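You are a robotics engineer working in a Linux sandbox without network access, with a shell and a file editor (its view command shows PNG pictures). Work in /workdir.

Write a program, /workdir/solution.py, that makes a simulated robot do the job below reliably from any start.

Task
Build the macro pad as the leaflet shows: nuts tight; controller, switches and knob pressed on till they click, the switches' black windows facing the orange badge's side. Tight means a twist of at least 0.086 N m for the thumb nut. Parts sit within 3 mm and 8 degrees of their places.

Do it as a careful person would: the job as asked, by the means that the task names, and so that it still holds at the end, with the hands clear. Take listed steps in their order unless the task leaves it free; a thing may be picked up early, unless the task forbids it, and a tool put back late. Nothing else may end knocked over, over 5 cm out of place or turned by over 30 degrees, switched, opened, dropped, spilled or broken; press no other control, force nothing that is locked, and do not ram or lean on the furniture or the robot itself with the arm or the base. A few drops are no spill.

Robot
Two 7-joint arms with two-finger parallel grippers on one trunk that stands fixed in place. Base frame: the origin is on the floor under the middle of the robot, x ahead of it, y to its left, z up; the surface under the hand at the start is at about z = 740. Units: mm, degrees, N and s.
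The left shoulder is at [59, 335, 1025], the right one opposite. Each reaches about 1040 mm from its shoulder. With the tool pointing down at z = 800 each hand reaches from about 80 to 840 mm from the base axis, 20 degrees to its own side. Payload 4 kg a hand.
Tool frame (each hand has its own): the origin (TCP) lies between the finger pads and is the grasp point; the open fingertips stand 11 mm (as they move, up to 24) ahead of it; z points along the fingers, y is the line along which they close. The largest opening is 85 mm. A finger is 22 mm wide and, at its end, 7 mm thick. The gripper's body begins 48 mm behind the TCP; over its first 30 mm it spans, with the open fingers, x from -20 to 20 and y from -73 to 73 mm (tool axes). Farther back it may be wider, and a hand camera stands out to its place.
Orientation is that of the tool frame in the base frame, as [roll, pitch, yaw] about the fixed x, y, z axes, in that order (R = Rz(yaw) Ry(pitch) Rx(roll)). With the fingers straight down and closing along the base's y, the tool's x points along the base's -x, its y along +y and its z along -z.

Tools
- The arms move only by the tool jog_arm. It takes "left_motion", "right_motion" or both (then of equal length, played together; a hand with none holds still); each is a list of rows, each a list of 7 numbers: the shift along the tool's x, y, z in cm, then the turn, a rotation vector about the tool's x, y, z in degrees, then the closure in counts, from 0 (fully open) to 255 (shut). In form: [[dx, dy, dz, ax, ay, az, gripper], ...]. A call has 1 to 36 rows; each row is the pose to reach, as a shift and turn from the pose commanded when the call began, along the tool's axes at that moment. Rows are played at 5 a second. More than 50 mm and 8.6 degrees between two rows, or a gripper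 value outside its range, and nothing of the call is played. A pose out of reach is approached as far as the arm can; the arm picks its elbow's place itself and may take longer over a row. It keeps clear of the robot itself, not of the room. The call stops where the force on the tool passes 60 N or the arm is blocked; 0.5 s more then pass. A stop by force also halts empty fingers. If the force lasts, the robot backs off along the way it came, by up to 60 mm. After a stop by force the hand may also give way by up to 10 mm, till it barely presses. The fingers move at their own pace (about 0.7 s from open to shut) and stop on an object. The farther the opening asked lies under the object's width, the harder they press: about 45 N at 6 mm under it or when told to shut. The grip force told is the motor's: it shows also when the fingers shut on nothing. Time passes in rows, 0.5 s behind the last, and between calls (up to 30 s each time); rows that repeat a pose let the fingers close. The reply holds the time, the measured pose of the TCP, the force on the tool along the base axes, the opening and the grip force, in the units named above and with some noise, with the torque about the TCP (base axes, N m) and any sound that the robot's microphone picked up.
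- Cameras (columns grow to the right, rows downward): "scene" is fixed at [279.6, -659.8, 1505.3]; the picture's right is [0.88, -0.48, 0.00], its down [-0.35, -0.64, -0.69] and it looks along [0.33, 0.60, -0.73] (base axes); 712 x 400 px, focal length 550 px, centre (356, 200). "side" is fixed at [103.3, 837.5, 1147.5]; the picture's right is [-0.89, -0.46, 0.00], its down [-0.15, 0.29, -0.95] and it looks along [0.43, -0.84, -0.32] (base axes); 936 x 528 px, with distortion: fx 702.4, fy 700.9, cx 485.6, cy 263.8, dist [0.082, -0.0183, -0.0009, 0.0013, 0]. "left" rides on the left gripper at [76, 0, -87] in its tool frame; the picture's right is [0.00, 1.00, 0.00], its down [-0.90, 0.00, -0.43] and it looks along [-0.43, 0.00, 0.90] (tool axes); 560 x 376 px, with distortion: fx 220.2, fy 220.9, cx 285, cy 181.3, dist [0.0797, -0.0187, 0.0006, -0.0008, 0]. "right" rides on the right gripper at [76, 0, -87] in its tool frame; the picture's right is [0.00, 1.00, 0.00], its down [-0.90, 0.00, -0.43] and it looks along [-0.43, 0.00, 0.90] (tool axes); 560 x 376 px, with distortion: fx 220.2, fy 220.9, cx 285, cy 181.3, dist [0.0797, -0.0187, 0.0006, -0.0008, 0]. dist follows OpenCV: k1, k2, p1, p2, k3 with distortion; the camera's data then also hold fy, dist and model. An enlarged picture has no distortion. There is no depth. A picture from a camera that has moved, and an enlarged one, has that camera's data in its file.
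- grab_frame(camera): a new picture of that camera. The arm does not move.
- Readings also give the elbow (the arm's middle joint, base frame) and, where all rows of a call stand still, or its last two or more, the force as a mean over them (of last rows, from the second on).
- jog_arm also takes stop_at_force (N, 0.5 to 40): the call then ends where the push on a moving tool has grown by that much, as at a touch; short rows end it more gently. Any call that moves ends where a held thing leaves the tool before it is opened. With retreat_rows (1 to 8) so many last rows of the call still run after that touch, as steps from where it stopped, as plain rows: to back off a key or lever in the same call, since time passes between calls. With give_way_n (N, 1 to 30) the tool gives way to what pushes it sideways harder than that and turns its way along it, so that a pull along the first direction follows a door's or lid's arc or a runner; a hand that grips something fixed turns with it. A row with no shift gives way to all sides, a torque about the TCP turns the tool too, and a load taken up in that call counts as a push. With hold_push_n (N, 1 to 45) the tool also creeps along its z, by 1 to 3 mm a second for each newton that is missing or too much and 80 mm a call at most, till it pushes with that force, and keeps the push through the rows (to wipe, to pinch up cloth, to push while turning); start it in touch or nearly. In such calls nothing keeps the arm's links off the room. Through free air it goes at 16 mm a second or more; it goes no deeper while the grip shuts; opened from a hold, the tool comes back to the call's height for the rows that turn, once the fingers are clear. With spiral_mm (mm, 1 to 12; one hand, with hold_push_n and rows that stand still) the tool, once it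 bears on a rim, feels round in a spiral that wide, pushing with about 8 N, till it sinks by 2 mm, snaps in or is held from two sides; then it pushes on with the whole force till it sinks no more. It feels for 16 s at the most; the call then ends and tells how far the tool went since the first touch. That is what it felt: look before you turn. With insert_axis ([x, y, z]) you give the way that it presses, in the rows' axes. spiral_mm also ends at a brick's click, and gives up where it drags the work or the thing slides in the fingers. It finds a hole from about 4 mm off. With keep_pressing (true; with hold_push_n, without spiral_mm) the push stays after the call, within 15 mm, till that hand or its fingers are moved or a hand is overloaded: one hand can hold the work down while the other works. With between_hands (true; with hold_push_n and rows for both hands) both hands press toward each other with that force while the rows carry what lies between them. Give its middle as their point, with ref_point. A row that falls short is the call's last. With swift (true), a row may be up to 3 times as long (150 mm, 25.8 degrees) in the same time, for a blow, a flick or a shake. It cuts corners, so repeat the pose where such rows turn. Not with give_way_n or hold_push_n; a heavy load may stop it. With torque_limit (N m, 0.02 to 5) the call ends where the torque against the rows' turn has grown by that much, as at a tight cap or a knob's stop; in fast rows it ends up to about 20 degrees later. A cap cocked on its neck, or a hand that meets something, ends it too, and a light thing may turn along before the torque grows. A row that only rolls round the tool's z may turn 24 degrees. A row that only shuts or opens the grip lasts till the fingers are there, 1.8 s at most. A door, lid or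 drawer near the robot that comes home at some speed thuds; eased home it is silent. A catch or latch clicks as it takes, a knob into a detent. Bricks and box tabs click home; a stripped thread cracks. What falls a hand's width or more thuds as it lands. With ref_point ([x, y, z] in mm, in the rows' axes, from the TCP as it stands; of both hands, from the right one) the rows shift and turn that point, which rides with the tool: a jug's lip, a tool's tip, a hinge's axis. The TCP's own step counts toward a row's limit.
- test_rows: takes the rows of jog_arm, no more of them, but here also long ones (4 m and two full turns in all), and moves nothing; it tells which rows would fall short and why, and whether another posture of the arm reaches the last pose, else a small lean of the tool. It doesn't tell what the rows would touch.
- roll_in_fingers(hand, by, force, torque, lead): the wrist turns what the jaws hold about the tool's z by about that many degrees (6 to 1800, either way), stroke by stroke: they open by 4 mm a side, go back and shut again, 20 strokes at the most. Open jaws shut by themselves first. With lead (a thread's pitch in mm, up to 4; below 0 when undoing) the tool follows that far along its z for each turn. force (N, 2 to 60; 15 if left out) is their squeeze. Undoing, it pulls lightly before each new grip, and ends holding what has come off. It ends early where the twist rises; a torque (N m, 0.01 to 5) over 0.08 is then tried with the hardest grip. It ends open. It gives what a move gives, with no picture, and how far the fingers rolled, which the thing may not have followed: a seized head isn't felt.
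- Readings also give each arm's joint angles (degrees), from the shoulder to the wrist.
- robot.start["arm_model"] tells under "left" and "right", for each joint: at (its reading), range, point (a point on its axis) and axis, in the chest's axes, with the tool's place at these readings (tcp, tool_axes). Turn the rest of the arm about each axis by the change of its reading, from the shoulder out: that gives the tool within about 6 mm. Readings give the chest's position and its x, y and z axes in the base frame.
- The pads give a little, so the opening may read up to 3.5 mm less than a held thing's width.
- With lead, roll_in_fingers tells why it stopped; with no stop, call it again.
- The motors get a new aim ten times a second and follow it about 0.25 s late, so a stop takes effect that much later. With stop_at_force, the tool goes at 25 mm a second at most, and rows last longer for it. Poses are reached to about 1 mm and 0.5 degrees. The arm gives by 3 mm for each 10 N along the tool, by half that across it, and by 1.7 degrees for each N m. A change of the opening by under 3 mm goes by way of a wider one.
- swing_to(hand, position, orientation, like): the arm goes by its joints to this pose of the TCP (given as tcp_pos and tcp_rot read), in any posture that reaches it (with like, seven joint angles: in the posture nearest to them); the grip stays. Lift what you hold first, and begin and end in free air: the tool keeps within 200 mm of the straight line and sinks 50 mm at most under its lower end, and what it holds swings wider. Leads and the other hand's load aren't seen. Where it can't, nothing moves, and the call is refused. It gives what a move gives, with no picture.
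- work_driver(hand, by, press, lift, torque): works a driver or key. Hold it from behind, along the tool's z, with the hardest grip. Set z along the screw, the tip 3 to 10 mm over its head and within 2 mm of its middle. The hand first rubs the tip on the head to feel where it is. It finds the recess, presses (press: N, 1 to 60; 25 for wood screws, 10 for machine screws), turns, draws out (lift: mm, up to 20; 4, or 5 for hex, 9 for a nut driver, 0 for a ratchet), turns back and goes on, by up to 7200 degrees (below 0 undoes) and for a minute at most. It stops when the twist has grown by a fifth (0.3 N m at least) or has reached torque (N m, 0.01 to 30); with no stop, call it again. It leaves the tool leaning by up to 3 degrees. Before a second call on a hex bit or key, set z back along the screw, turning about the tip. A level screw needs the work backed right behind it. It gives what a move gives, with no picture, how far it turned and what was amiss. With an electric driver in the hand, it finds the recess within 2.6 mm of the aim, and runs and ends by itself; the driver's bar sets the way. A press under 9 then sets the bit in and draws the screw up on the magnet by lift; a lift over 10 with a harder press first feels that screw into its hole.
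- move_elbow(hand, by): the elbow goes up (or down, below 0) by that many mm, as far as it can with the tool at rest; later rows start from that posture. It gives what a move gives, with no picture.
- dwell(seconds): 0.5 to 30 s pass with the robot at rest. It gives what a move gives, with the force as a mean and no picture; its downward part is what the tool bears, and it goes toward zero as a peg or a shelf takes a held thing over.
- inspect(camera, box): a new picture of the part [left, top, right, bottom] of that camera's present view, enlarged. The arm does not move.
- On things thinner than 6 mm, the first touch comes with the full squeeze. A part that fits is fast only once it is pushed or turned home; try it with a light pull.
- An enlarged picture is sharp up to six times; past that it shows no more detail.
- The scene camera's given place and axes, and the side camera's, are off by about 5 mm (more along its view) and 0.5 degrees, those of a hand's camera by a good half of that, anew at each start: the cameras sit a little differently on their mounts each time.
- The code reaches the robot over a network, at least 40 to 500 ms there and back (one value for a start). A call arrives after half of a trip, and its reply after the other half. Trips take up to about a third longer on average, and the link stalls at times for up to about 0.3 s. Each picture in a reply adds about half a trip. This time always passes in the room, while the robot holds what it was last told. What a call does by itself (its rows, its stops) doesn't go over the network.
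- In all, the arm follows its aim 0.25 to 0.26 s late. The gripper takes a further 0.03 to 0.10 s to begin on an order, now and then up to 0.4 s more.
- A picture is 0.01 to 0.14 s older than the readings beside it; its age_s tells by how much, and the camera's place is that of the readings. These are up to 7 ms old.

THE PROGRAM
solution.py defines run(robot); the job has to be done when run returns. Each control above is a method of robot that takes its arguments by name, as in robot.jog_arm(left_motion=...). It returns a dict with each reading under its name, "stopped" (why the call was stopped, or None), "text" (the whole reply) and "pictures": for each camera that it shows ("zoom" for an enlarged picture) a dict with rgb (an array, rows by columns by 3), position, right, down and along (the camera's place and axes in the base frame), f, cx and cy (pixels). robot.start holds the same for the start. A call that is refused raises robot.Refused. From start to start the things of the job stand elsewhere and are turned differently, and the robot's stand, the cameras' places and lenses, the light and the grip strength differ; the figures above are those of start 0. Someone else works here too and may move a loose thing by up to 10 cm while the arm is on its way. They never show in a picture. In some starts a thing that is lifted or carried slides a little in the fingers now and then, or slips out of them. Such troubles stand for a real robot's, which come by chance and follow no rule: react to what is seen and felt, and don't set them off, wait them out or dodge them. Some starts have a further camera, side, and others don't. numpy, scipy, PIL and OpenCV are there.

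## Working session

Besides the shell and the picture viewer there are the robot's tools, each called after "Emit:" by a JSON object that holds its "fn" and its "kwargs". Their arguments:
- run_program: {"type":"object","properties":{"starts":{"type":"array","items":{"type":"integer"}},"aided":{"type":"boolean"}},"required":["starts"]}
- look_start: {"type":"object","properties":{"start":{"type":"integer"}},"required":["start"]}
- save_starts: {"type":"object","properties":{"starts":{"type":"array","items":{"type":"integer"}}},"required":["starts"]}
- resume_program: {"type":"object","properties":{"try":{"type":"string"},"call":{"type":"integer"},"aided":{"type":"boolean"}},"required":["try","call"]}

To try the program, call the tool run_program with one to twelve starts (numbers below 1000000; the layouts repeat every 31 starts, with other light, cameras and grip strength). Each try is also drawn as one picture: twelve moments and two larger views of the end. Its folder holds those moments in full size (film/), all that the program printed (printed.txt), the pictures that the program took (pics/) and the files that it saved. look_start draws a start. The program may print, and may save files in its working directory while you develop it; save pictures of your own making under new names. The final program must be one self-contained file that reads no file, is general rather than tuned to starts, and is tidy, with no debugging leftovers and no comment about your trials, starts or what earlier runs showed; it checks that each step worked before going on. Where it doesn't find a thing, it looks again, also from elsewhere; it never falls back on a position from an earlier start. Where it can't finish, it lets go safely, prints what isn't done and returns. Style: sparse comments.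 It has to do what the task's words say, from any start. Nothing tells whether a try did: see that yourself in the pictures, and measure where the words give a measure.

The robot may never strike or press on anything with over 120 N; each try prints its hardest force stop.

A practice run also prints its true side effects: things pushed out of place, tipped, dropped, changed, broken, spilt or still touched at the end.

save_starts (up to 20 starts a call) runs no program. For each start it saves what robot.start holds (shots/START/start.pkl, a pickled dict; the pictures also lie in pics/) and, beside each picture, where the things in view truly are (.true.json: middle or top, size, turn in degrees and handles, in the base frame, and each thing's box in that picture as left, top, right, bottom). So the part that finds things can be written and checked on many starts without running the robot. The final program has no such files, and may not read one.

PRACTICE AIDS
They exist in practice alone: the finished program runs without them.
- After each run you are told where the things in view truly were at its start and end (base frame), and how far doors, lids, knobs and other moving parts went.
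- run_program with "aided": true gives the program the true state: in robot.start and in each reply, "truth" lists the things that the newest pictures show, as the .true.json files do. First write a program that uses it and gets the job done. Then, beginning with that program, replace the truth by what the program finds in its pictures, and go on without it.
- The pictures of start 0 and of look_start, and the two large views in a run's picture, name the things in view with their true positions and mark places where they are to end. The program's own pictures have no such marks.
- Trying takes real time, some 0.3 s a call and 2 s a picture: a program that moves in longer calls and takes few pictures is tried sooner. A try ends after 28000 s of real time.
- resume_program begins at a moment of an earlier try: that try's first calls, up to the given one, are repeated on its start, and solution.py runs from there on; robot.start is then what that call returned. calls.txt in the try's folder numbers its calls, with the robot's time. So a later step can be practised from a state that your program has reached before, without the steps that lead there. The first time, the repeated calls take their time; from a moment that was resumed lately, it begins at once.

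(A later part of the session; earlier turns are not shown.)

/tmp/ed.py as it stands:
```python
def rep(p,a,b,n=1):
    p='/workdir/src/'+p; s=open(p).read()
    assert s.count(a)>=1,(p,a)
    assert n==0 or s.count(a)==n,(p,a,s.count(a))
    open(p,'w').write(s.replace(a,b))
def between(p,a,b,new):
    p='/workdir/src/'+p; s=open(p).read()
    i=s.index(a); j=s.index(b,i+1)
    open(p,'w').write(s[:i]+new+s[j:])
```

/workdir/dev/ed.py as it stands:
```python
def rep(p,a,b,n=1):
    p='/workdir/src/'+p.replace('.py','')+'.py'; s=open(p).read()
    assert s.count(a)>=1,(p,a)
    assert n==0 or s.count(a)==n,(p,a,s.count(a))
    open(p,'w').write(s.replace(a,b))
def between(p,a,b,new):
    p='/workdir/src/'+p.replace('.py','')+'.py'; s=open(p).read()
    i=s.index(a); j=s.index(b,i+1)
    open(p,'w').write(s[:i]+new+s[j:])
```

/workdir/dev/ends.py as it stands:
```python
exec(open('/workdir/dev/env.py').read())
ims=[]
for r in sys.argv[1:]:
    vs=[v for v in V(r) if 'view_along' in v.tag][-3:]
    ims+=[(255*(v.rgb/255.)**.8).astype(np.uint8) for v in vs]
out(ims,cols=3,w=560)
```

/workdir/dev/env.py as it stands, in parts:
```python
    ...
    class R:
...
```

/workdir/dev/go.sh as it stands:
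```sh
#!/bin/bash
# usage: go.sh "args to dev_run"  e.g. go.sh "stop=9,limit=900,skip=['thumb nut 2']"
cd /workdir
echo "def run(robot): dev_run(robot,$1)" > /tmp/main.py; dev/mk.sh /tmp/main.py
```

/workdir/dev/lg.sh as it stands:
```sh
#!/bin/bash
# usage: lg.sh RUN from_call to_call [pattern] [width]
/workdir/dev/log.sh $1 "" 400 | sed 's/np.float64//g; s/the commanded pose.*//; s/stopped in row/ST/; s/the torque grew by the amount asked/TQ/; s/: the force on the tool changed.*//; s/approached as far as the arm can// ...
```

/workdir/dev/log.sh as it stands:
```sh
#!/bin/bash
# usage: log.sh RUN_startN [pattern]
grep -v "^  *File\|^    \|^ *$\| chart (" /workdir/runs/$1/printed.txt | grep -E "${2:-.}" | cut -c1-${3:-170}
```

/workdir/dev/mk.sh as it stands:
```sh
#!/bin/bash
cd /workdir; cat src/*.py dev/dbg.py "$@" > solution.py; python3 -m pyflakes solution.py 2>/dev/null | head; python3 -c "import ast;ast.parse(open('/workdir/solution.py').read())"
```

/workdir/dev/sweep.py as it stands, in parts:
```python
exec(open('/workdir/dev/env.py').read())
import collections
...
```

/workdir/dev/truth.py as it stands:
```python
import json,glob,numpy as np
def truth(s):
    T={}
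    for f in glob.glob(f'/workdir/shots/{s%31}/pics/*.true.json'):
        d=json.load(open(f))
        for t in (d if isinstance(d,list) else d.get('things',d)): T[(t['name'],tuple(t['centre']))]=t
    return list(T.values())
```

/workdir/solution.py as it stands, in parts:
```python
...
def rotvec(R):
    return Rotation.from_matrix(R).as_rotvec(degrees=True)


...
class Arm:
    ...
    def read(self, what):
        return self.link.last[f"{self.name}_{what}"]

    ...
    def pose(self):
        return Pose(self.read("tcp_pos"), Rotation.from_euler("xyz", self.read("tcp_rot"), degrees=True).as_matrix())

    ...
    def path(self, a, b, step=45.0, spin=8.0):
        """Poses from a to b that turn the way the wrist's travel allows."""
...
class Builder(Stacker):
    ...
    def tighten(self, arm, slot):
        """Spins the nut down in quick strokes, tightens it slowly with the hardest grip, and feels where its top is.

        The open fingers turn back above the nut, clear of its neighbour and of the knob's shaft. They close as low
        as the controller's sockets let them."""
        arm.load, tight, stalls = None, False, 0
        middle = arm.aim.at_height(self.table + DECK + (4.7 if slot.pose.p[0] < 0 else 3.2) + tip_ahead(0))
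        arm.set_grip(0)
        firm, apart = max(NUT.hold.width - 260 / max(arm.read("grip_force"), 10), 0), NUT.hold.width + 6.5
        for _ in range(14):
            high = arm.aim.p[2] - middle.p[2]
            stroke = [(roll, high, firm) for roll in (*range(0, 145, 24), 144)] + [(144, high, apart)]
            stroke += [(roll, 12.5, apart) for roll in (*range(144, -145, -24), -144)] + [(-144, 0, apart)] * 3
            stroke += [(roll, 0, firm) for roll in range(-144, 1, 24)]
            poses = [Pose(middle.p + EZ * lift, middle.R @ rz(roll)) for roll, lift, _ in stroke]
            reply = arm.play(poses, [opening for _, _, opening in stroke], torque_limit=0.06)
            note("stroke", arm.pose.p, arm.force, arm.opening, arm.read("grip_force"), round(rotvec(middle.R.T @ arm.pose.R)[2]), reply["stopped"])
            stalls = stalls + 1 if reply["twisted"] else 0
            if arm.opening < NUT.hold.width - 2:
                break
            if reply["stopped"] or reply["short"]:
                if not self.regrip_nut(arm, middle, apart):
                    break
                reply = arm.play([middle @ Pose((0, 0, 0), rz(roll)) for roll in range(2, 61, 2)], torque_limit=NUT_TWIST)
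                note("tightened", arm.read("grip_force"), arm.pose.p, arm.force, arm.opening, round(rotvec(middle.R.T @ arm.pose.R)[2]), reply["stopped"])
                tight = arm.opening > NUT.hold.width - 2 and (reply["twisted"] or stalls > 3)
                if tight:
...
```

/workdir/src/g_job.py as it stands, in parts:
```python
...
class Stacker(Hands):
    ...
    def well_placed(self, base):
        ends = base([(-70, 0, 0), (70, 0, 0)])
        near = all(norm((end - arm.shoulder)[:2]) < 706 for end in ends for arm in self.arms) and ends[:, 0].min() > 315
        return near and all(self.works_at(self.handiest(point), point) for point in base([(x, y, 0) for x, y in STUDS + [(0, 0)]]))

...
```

```bash
cd /workdir && for s in 0 4; do dev/lg.sh 032_start$s 0 9999 "pressed|SOUND|STEP" 110 | grep -B5 -A5 pop; echo; done; dev/lg.sh 032_start7 505 560 . 150; dev/lg.sh 032_start7 88 135 . 150
```

```text
[562 1359s] pressed 8 [ 0.19 -0.62 0.46] [ 0. -0.2 0.9]
[564 1362s] STEP 20 yellow switch 4 call 564
[586 1401s] SOUND heard: snap | ST 7 (right hand)
[586 1401s] pressed 8 [0.28 0.01 0.06] [-1.5 -0.4 -0.3]
[588 1404s] STEP 21 yellow switch 5 call 588
[607 1439s] SOUND heard: snap, pop | ST 7 (right hand)
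[607 1439s] pressed 8 [0.02 0.07 0.55] [-0.9 -2. 0.7]
[608 1441s] pressed 16 [0.02 0.07 0.45] [-5.6 -4.1 13. ]
[609 1442s] pressed 28 [0.03 0.17 0.45] [-5.34 -3.98 13.33]
[616 1455s] pressed with the fingertips 0.0 0
[619 1461s] SOUND heard: snap
--
[636 1499s] SOUND heard: snap | ST 9 (right hand)
[636 1499s] pressed 8 [-0.4 -0.21 -0.5 ] [1.5 1.6 0.6]
[639 1503s] STEP 23 yellow switch 7 call 639
[654 1532s] SOUND heard: snap | ST 8 (right hand)
[654 1532s] pressed 8 [0.03 0.81 0.4 ] [0.3 0.9 0.6]
[656 1534s] SOUND heard: pop
[661 1544s] pressed with the fingertips 0.3 0
[664 1550s] SOUND heard: snap
[665 1551s] pressed with the fingertips 0.0 1
[665 1551s] STEP 24 yellow switch 8 call 665
[680 1579s] SOUND heard: snap | ST 9 (right hand)

[352 785s] STEP 13 thumb nut 4 call 352
[462 1026s] STEP 14 controller call 462
[479 1056s] pressed 8 [0.03 0.55 0.49] [ 0.2 -1.8 1.4]
[480 1058s] SOUND heard: snap
[480 1058s] pressed 16 [-0.17 0.45 -0.01] [-2.6 -6.9 12.8]
[481 1060s] SOUND heard: pop
[485 1066s] SOUND heard: snap
[486 1067s] pressed with the fingertips -0.4 1
[486 1067s] STEP 15 green switch 1 call 486
[506 1101s] pressed 8 [-0.36 0.2 1.06] [0.2 0.4 2. ]
[507 1103s] SOUND heard: snap | ST 5 (left hand)

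[505 1231s] pressed 16 [-0.15 0.1 -0.5 ] [-3.1 -4.3 14.7]
[506 1232s] pressed 28 [-0.15 0.1 -0.6 ] [-3.33 -3.71 15.64]
[511 1241s] SOUND heard: snap
[512 1243s] pressed with the fingertips -0.5 1
[512 1243s] STEP 15 green switch 1 call 512
[516 1249s] examined [ 643.08 -159.32 749.8 ] [((0.93), 'green switch')] <[ 643.01 -159.33 751.65] tilt 0.0 yaw 5.8> views 130
[516 1249s] grip right final cost 0.0 2.3 lean 0.0 at [0. 0. 2.8] crowd 0.0
[519 1257s] took False -0.33 opening 12.0 force 13.8 off [-0.24 -0.66 0.23]
[521 1261s] SLIP ST 10 (right hand): the held thing left the tool; 
[521 1261s] TROUBLE the green switch slipped out of the fingers
[547 1301s] pad <[-0.25 -0.56 0.13] tilt 0.0 yaw -0.2> 0.86
[547 1301s] stray [-72.86 17.42 27.6 ] {'green switch': (0.5)}
[551 1308s] examined [480.49 74.37 749.8 ] [((0.92), 'green switch')] <[479.48 73.99 747.77] tilt 0.1 yaw -35.1> views 147
[551 1308s] grip left final cost 0.0 6.16 lean 0.0 at [0. 0. 2.8] crowd 0.0
[557 1323s] took False -0.23 opening 12.0 force 10.9 off [-0.65 -0.78 0.13]
[560 1329s] held [-0.53 0.01 -0.01] tilt 0.61 score 0.69 agree 0.49 view 149
[91 187s] laid <[-0.46 -0.62 0.39] tilt 0.7 yaw 0.1> 0.95 ends [0.23 0.55]
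[91 187s] STEP 5 circuit board call 91
[95 194s] circuit board <[571.81 2.74 739.65] tilt 0.7 yaw 83.8> scores [0.97, 0.59] from guess [-0.19 0.18 -0.91]
[95 194s] grip left final cost 12.0 19.0 lean 51.86 at [0. 0. 0.] crowd 0.0
[98 206s] SLIP ST 2 (left hand): the held thing left the tool; 
[98 206s] took True -0.68 opening 46.5 force 0.3 off [ 1.72 -0.3 -1.4 ]
[100 209s] TROUBLE the fingers did not get the circuit board
[126 250s] pad <[ 0.27 -0.45 -0.04] tilt 0.0 yaw 0.2> 0.92
[130 258s] circuit board <[576.82 0.71 740.13] tilt 0.1 yaw 84.0> scores [0.97, 0.59] from guess [ 0.39 0.33 -1.2 ]
[130 258s] grip left final cost 12.0 33.36 lean 52.13 at [0. 0. 0.] crowd 0.0
[133 272s] took True -1.47 opening 55.6 force 30.9 off [-0.51 -0.07 -0.71]
```

```bash
cd /workdir/dev && cat > /tmp/e.py <<'E'
import sys; sys.path.insert(0,'/workdir/dev')
from ed import *
rep('g_job','(4.7 if slot.pose.p[0] < 0 else 3.2)','(5.5 if slot.pose.p[0] < 0 else 3.2)')
rep('g_job','''            stalls = stalls + 1 if reply["twisted"] else 0
''','''            stalls = stalls + 1 if reply["twisted"] and 0 < rotvec(middle.R.T @ arm.pose.R)[2] < 75 else 0
''')
E
python3 /tmp/e.py; cd ..
timeout 550 python3 dev/mock.py 14 2>&1 | tail -2 | cut -c1-200; dev/go.sh "limit=3000" && python3 -c "import ast;ast.parse(open('/workdir/solution.py').read())"
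```

```text
  File "<string>", line 35, in old_views
FileNotFoundError: [Errno 2] No such file or directory: '/workdir/runs/007_start14/shots.pkl'
```

```bash
cd /workdir && wc -l src/*.py solution.py && cat dev/go.sh && timeout 550 python3 dev/mock.py 5 2>&1 | tail -15
```

```text
   443 src/a_core.py
   430 src/b_fit.py
    78 src/c_parts.py
   273 src/d_chart.py
   106 src/e_grips.py
   222 src/f_hands.py
   705 src/g_job.py
  2455 solution.py
  4712 total
#!/bin/bash
# usage: go.sh "args to dev_run"  e.g. go.sh "stop=9,limit=900,skip=['thumb nut 2']"
cd /workdir
echo "def run(robot): dev_run(robot,$1)" > /tmp/main.py; dev/mk.sh /tmp/main.py
[458 977s] grip right final cost 0.0 3.93 lean 0.0 at [0.  0.  2.8] crowd 0.0
[461 986s] took False -0.0 opening 11.5 force 20 off [ 0. -0.  0.]
[464 991s] held [ 0. -0.  0.] tilt 0.0 score 0.9 agree 0.05 view 96
[465 991s] slot yellow switch 8 <[0. 0. 0.] tilt 0.0 yaw 0.0> 1.0 view 97
[468 1000s]    SOUND heard: snap
[468 1000s] pressed 8 [-0.  0. -8.] [ 0.2 -0.5  0.6]
  part knob <[623.24  48.68 740.01] tilt 0.0 yaw 176.9>
[477 1018s] grip left final cost 0.0 3.84 lean 0.0 at [0. 0. 7.] crowd 0.0
[480 1025s] took False 0.0 opening 17.7 force 20 off [0. 0. 0.]
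[483 1031s] held [ 0. -0.  0.] tilt 0.0 score 0.9 agree 0.0 view 100
[484 1031s] slot knob <[0. 0. 0.] tilt 0.0 yaw 0.0> 1.0 view 101
[484 1031s] marks [0. 0. 0.] 1.0
[487 1040s]    SOUND heard: snap
[487 1040s] pressed 8 [ 0. -0. -8.] [ 0.3 -0.1 -0.4]
RESULT 5 time 1048.2000000000019 bad 0
```

Emit:
{"fn": "run_program", "kwargs": {"starts": [14,6,8,15]}}

```text
start 14: the program ran to its end; ended at 1394 s after 695 calls; force stops 0; side effects: none; picture: runs/033_start14/film.png
truly, at the start (base frame, mm): steel base middle [403.0, 146.0, 754.0], turned -176.0 degrees; bottom frame middle [580.0, 377.0, 754.0], turned -70.0 degrees; pad circuit board middle [594.0, 40.0, 750.0], turned -5.0 degrees; spacer frame middle [419.0, 320.0, 754.0], turned -70.0 degrees; switch plate middle [660.0, 406.0, 753.0], turned -70.0 degrees; thumb nut middle [756.0, 262.0, 745.0], turned 178.0 degrees; thumb nut middle [704.0, 4.0, 745.0], turned 119.0 degrees; thumb nut middle [556.0, 174.0, 745.0], turned 2.0 degrees; thumb nut middle [455.0, 26.0, 745.0], turned -40.0 degrees; plug-in controller middle [656.0, -98.0, 750.0], turned 0.0 degrees; pad switch middle [745.0, -7.0, 747.0], turned -26.0 degrees; pad switch middle [697.0, 183.0, 747.0], turned -86.0 degrees; pad switch middle [715.0, -191.0, 751.0], turned -36.0 degrees; pad switch middle [595.0, -105.0, 748.0], turned 95.0 degrees; pad switch middle [582.0, 239.0, 747.0], turned 5.0 degrees; pad switch middle [442.0, -54.0, 747.0], turned 58.0 degrees
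truly, at the end (base frame, mm): steel base middle [402.0, 148.0, 754.0], turned -177.0 degrees; bottom frame middle [401.0, 148.0, 752.0], turned -177.0 degrees; pad circuit board middle [402.0, 147.0, 765.0], turned -177.0 degrees; spacer frame middle [402.0, 148.0, 758.0], turned -177.0 degrees; switch plate middle [402.0, 148.0, 761.0], turned -177.0 degrees; thumb nut middle [321.0, 129.0, 767.0], turned 172.0 degrees; thumb nut middle [483.0, 171.0, 767.0], turned -160.0 degrees; thumb nut middle [485.0, 133.0, 767.0], turned 47.0 degrees; thumb nut middle [319.0, 159.0, 767.0], turned -83.0 degrees; plug-in controller middle [463.0, 143.0, 767.0], turned -177.0 degrees; pad switch middle [364.0, 155.0, 761.0], turned -177.0 degrees; pad switch middle [421.0, 158.0, 761.0], turned -177.0 degrees; pad switch middle [383.0, 156.0, 761.0], turned -177.0 degrees; pad switch middle [402.0, 157.0, 761.0], turned -178.0 degrees; pad switch middle [440.0, 159.0, 761.0], turned -177.0 degrees; pad switch middle [365.0, 136.0, 761.0], turned -177.0 degrees
 held [-0.34  0.02  0.02] tilt 1.07 score 0.91 agree 0.98 view 145
[682 1375s] slot knob <[-0.03 -0.14 -0.  ] tilt 0.0 yaw 0.0> 0.84 view 146
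[682 1375s] marks [ 0.07  0.06 -0.  ] 0.65
[685 1380s]    SOUND heard: snap | stopped in row 10 (right hand): the force on the tool changed by as much as was asked; the commanded pose now lies on the row's line, as far along as the tool got
[685 1380s] pressed 8 [-0.46 -0.15 -0.01] [ 0.5 -0.2 -1.7]
[687 1383s] STEP 26 final check call 687
[693 1388s] pad <[ 0.08 -0.15 -0.  ] tilt 0.0 yaw -0.1> 0.94
[693 1388s] check [] clicks 12
LEFT []
[695 1394s] END

start 6: the program ran to its end; ended at 1653 s after 781 calls; force stops 0; side effects: none; picture: runs/033_start6/film.png
truly, at the start (base frame, mm): steel base middle [425.0, 126.0, 754.0], turned -86.0 degrees; bottom frame middle [700.0, 249.0, 754.0], turned -72.0 degrees; pad circuit board middle [619.0, 223.0, 762.0], turned -72.0 degrees; spacer frame middle [538.0, 197.0, 754.0], turned -72.0 degrees; switch plate middle [781.0, 275.0, 753.0], turned -72.0 degrees; thumb nut middle [561.0, -330.0, 745.0], turned -82.0 degrees; thumb nut middle [697.0, -57.0, 745.0], turned 153.0 degrees; thumb nut middle [367.0, -225.0, 745.0], turned 78.0 degrees; thumb nut middle [553.0, 41.0, 745.0], turned 48.0 degrees; plug-in controller middle [646.0, 17.0, 746.0], turned -153.0 degrees; pad switch middle [655.0, -46.0, 747.0], turned -38.0 degrees; pad switch middle [501.0, 71.0, 747.0], turned 109.0 degrees; pad switch middle [643.0, 89.0, 747.0], turned 120.0 degrees; pad switch middle [374.0, -174.0, 747.0], turned -68.0 degrees; pad switch middle [746.0, -327.0, 748.0], turned -23.0 degrees; pad switch middle [483.0, -5.0, 747.0], turned 89.0 degrees
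truly, at the end (base frame, mm): steel base middle [424.0, 126.0, 754.0], turned -87.0 degrees; bottom frame middle [424.0, 125.0, 752.0], turned -87.0 degrees; pad circuit board middle [424.0, 125.0, 765.0], turned -87.0 degrees; spacer frame middle [424.0, 125.0, 758.0], turned -86.0 degrees; switch plate middle [424.0, 125.0, 761.0], turned -86.0 degrees; thumb nut middle [443.0, 45.0, 767.0], turned -117.0 degrees; thumb nut middle [400.0, 206.0, 767.0], turned 104.0 degrees; thumb nut middle [413.0, 43.0, 767.0], turned 11.0 degrees; thumb nut middle [438.0, 209.0, 767.0], turned 119.0 degrees; plug-in controller middle [427.0, 187.0, 767.0], turned -87.0 degrees; pad switch middle [416.0, 87.0, 761.0], turned -86.0 degrees; pad switch middle [431.0, 164.0, 761.0], turned -87.0 degrees; pad switch middle [433.0, 126.0, 761.0], turned -86.0 degrees; pad switch middle [434.0, 107.0, 761.0], turned -86.0 degrees; pad switch middle [436.0, 88.0, 761.0], turned -87.0 degrees; pad switch middle [412.0, 163.0, 761.0], turned -86.0 degrees
7.3 off [ 0.02 -0.13  0.41]
[759 1616s] held [0.34 0.06 0.04] tilt 1.32 score 0.89 agree 0.99 view 176
[760 1616s] slot knob <[-0.08 -0.2  -0.01] tilt 0.0 yaw -0.0> 0.9 view 177
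[760 1616s] marks [-0.06 -0.13 -0.  ] 0.7
[766 1626s] pressed 8 [-0.02 -0.2   1.37] [-0.5 -0.5  0.8]
[767 1628s]    SOUND heard: snap
[767 1628s] pressed 16 [-0.02 -0.2  -0.03] [-3.7 -4.  14.3]
[769 1631s] STEP 26 final check call 769
[775 1637s] pad <[0.01 0.44 0.01] tilt 0.0 yaw 0.1> 0.81
[775 1637s] check [array([55.37,  0.14, 27.6 ])] clicks 12
[779 1646s] pressed with the fingertips 0.6 0
LEFT []
[781 1653s] END

start 8: the program ran to its end; ended at 2021 s after 1137 calls; force stops 0; side effects: none; picture: runs/033_start8/film.png
truly, at the start (base frame, mm): steel base middle [467.0, 23.0, 754.0], turned 179.0 degrees; bottom frame middle [650.0, 346.0, 754.0], turned -82.0 degrees; pad circuit board middle [566.0, 334.0, 762.0], turned -82.0 degrees; spacer frame middle [482.0, 323.0, 754.0], turned -82.0 degrees; switch plate middle [734.0, 357.0, 753.0], turned -82.0 degrees; thumb nut middle [690.0, 43.0, 745.0], turned -4.0 degrees; thumb nut middle [409.0, -246.0, 745.0], turned 133.0 degrees; thumb nut middle [786.0, 13.0, 745.0], turned -46.0 degrees; thumb nut middle [613.0, 82.0, 745.0], turned -173.0 degrees; plug-in controller middle [739.0, -42.0, 746.0], turned -154.0 degrees; pad switch middle [492.0, -62.0, 747.0], turned 107.0 degrees; pad switch middle [673.0, -216.0, 752.0], turned 88.0 degrees; pad switch middle [599.0, 118.0, 747.0], turned -35.0 degrees; pad switch middle [679.0, -185.0, 751.0], turned -12.0 degrees; pad switch middle [626.0, -71.0, 755.0], turned -87.0 degrees; pad switch middle [489.0, -291.0, 748.0], turned -36.0 degrees
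truly, at the end (base frame, mm): steel base middle [468.0, 24.0, 754.0], turned 179.0 degrees; bottom frame middle [468.0, 25.0, 752.0], turned 179.0 degrees; pad circuit board middle [468.0, 24.0, 765.0], turned 179.0 degrees; spacer frame middle [468.0, 24.0, 758.0], turned 179.0 degrees; switch plate middle [468.0, 24.0, 761.0], turned 179.0 degrees; thumb nut middle [550.0, 42.0, 767.0], turned -6.0 degrees; thumb nut middle [386.0, 41.0, 767.0], turned 86.0 degrees; thumb nut middle [385.0, 11.0, 767.0], turned -154.0 degrees; thumb nut middle [549.0, 4.0, 767.0], turned -162.0 degrees; plug-in controller middle [529.0, 17.0, 767.0], turned 179.0 degrees; pad switch middle [506.0, 14.0, 761.0], turned 179.0 degrees; pad switch middle [430.0, 35.0, 761.0], turned 179.0 degrees; pad switch middle [468.0, 15.0, 761.0], turned 179.0 degrees; pad switch middle [449.0, 34.0, 761.0], turned 179.0 degrees; pad switch middle [506.0, 33.0, 761.0], turned 179.0 degrees; pad switch middle [430.0, 16.0, 761.0], turned 179.0 degrees
s] TROUBLE no knob is in sight
[1127 1998s] pad <[0.04 0.06 0.  ] tilt 0.0 yaw 0.0> 0.92
[1127 1998s] stray [-38.31  -8.23  27.6 ] {'knob': np.float64(1.98)}
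[1127 1998s] stray [34.78  9.73 27.6 ] {'knob': np.float64(1.11)}
[1131 2006s] examined [506.57  31.94 767.3 ] [(np.float64(0.05), 'knob')] <[505.19  20.7  761.75] tilt 125.7 yaw -164.3> views 388
[1135 2014s] examined [433.16  15.3  767.3 ] [(np.float64(0.14), 'knob')] <[430.55  15.51 767.28] tilt 180.0 yaw -168.7> views 390
knob: no knob is in sight
[1135 2014s] TROUBLE no knob is in sight
LEFT ['knob', 'final check']
[1137 2021s] END

start 15: the program ran to its end; ended at 1759 s after 955 calls; force stops 0; side effects: none; picture: runs/033_start15/film.png
truly, at the start (base frame, mm): steel base middle [543.0, -2.0, 754.0], turned -85.0 degrees; bottom frame middle [602.0, 245.0, 754.0], turned -87.0 degrees; pad circuit board middle [360.0, 125.0, 750.0], turned 101.0 degrees; spacer frame middle [432.0, 237.0, 754.0], turned -87.0 degrees; switch plate middle [687.0, 250.0, 753.0], turned -87.0 degrees; thumb nut middle [437.0, 14.0, 745.0], turned 32.0 degrees; thumb nut middle [663.0, -95.0, 745.0], turned 100.0 degrees; thumb nut middle [721.0, -135.0, 749.0], turned 128.0 degrees; thumb nut middle [750.0, -356.0, 745.0], turned 99.0 degrees; plug-in controller middle [441.0, 84.0, 746.0], turned -111.0 degrees; pad switch middle [619.0, -89.0, 747.0], turned 149.0 degrees; pad switch middle [463.0, -179.0, 747.0], turned -60.0 degrees; pad switch middle [378.0, -41.0, 747.0], turned -126.0 degrees; pad switch middle [611.0, -17.0, 747.0], turned 67.0 degrees; pad switch middle [501.0, -257.0, 755.0], turned -117.0 degrees; pad switch middle [447.0, -245.0, 747.0], turned 141.0 degrees
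truly, at the end (base frame, mm): steel base middle [541.0, -6.0, 754.0], turned -86.0 degrees; bottom frame middle [541.0, -6.0, 752.0], turned -86.0 degrees; pad circuit board middle [541.0, -6.0, 765.0], turned -86.0 degrees; spacer frame middle [541.0, -6.0, 758.0], turned -86.0 degrees; switch plate middle [541.0, -6.0, 761.0], turned -86.0 degrees; thumb nut middle [554.0, 77.0, 767.0], turned -34.0 degrees; thumb nut middle [532.0, -89.0, 767.0], turned 108.0 degrees; thumb nut middle [516.0, 75.0, 767.0], turned -179.0 degrees; thumb nut middle [562.0, -86.0, 767.0], turned 1.0 degrees; plug-in controller middle [543.0, 55.0, 767.0], turned -86.0 degrees; pad switch middle [549.0, 13.0, 761.0], turned -86.0 degrees; pad switch middle [551.0, -25.0, 761.0], turned -86.0 degrees; pad switch middle [550.0, -6.0, 761.0], turned -86.0 degrees; pad switch middle [547.0, 32.0, 761.0], turned -86.0 degrees; pad switch middle [553.0, -44.0, 761.0], turned -86.0 degrees; pad switch middle [528.0, 31.0, 761.0], turned -86.0 degrees
 off [0.79 0.81 1.21]
[935 1728s] held [0.82 0.1  0.05] tilt 0.95 score 0.87 agree 0.98 view 223
[936 1728s] slot knob <[-0.19  0.31  0.01] tilt 0.0 yaw -0.2> 0.85 view 224
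[936 1728s] marks [-0.03 -0.07  0.  ] 0.81
[940 1735s] pressed 8 [-0.07 -0.33  1.36] [ 0.2 -0.4  1.1]
[941 1736s]    SOUND heard: snap
[941 1736s] pressed 16 [-0.09 -0.03 -0.14] [-4.6 -4.2 13. ]
[943 1739s] STEP 26 final check call 943
[949 1744s] pad <[ 0.3  -0.07  0.1 ] tilt 0.0 yaw -0.0> 0.87
[949 1744s] check [array([55.44, -0.21, 27.6 ])] clicks 12
[953 1752s] pressed with the fingertips 0.1 0
LEFT []
[955 1759s] END
```

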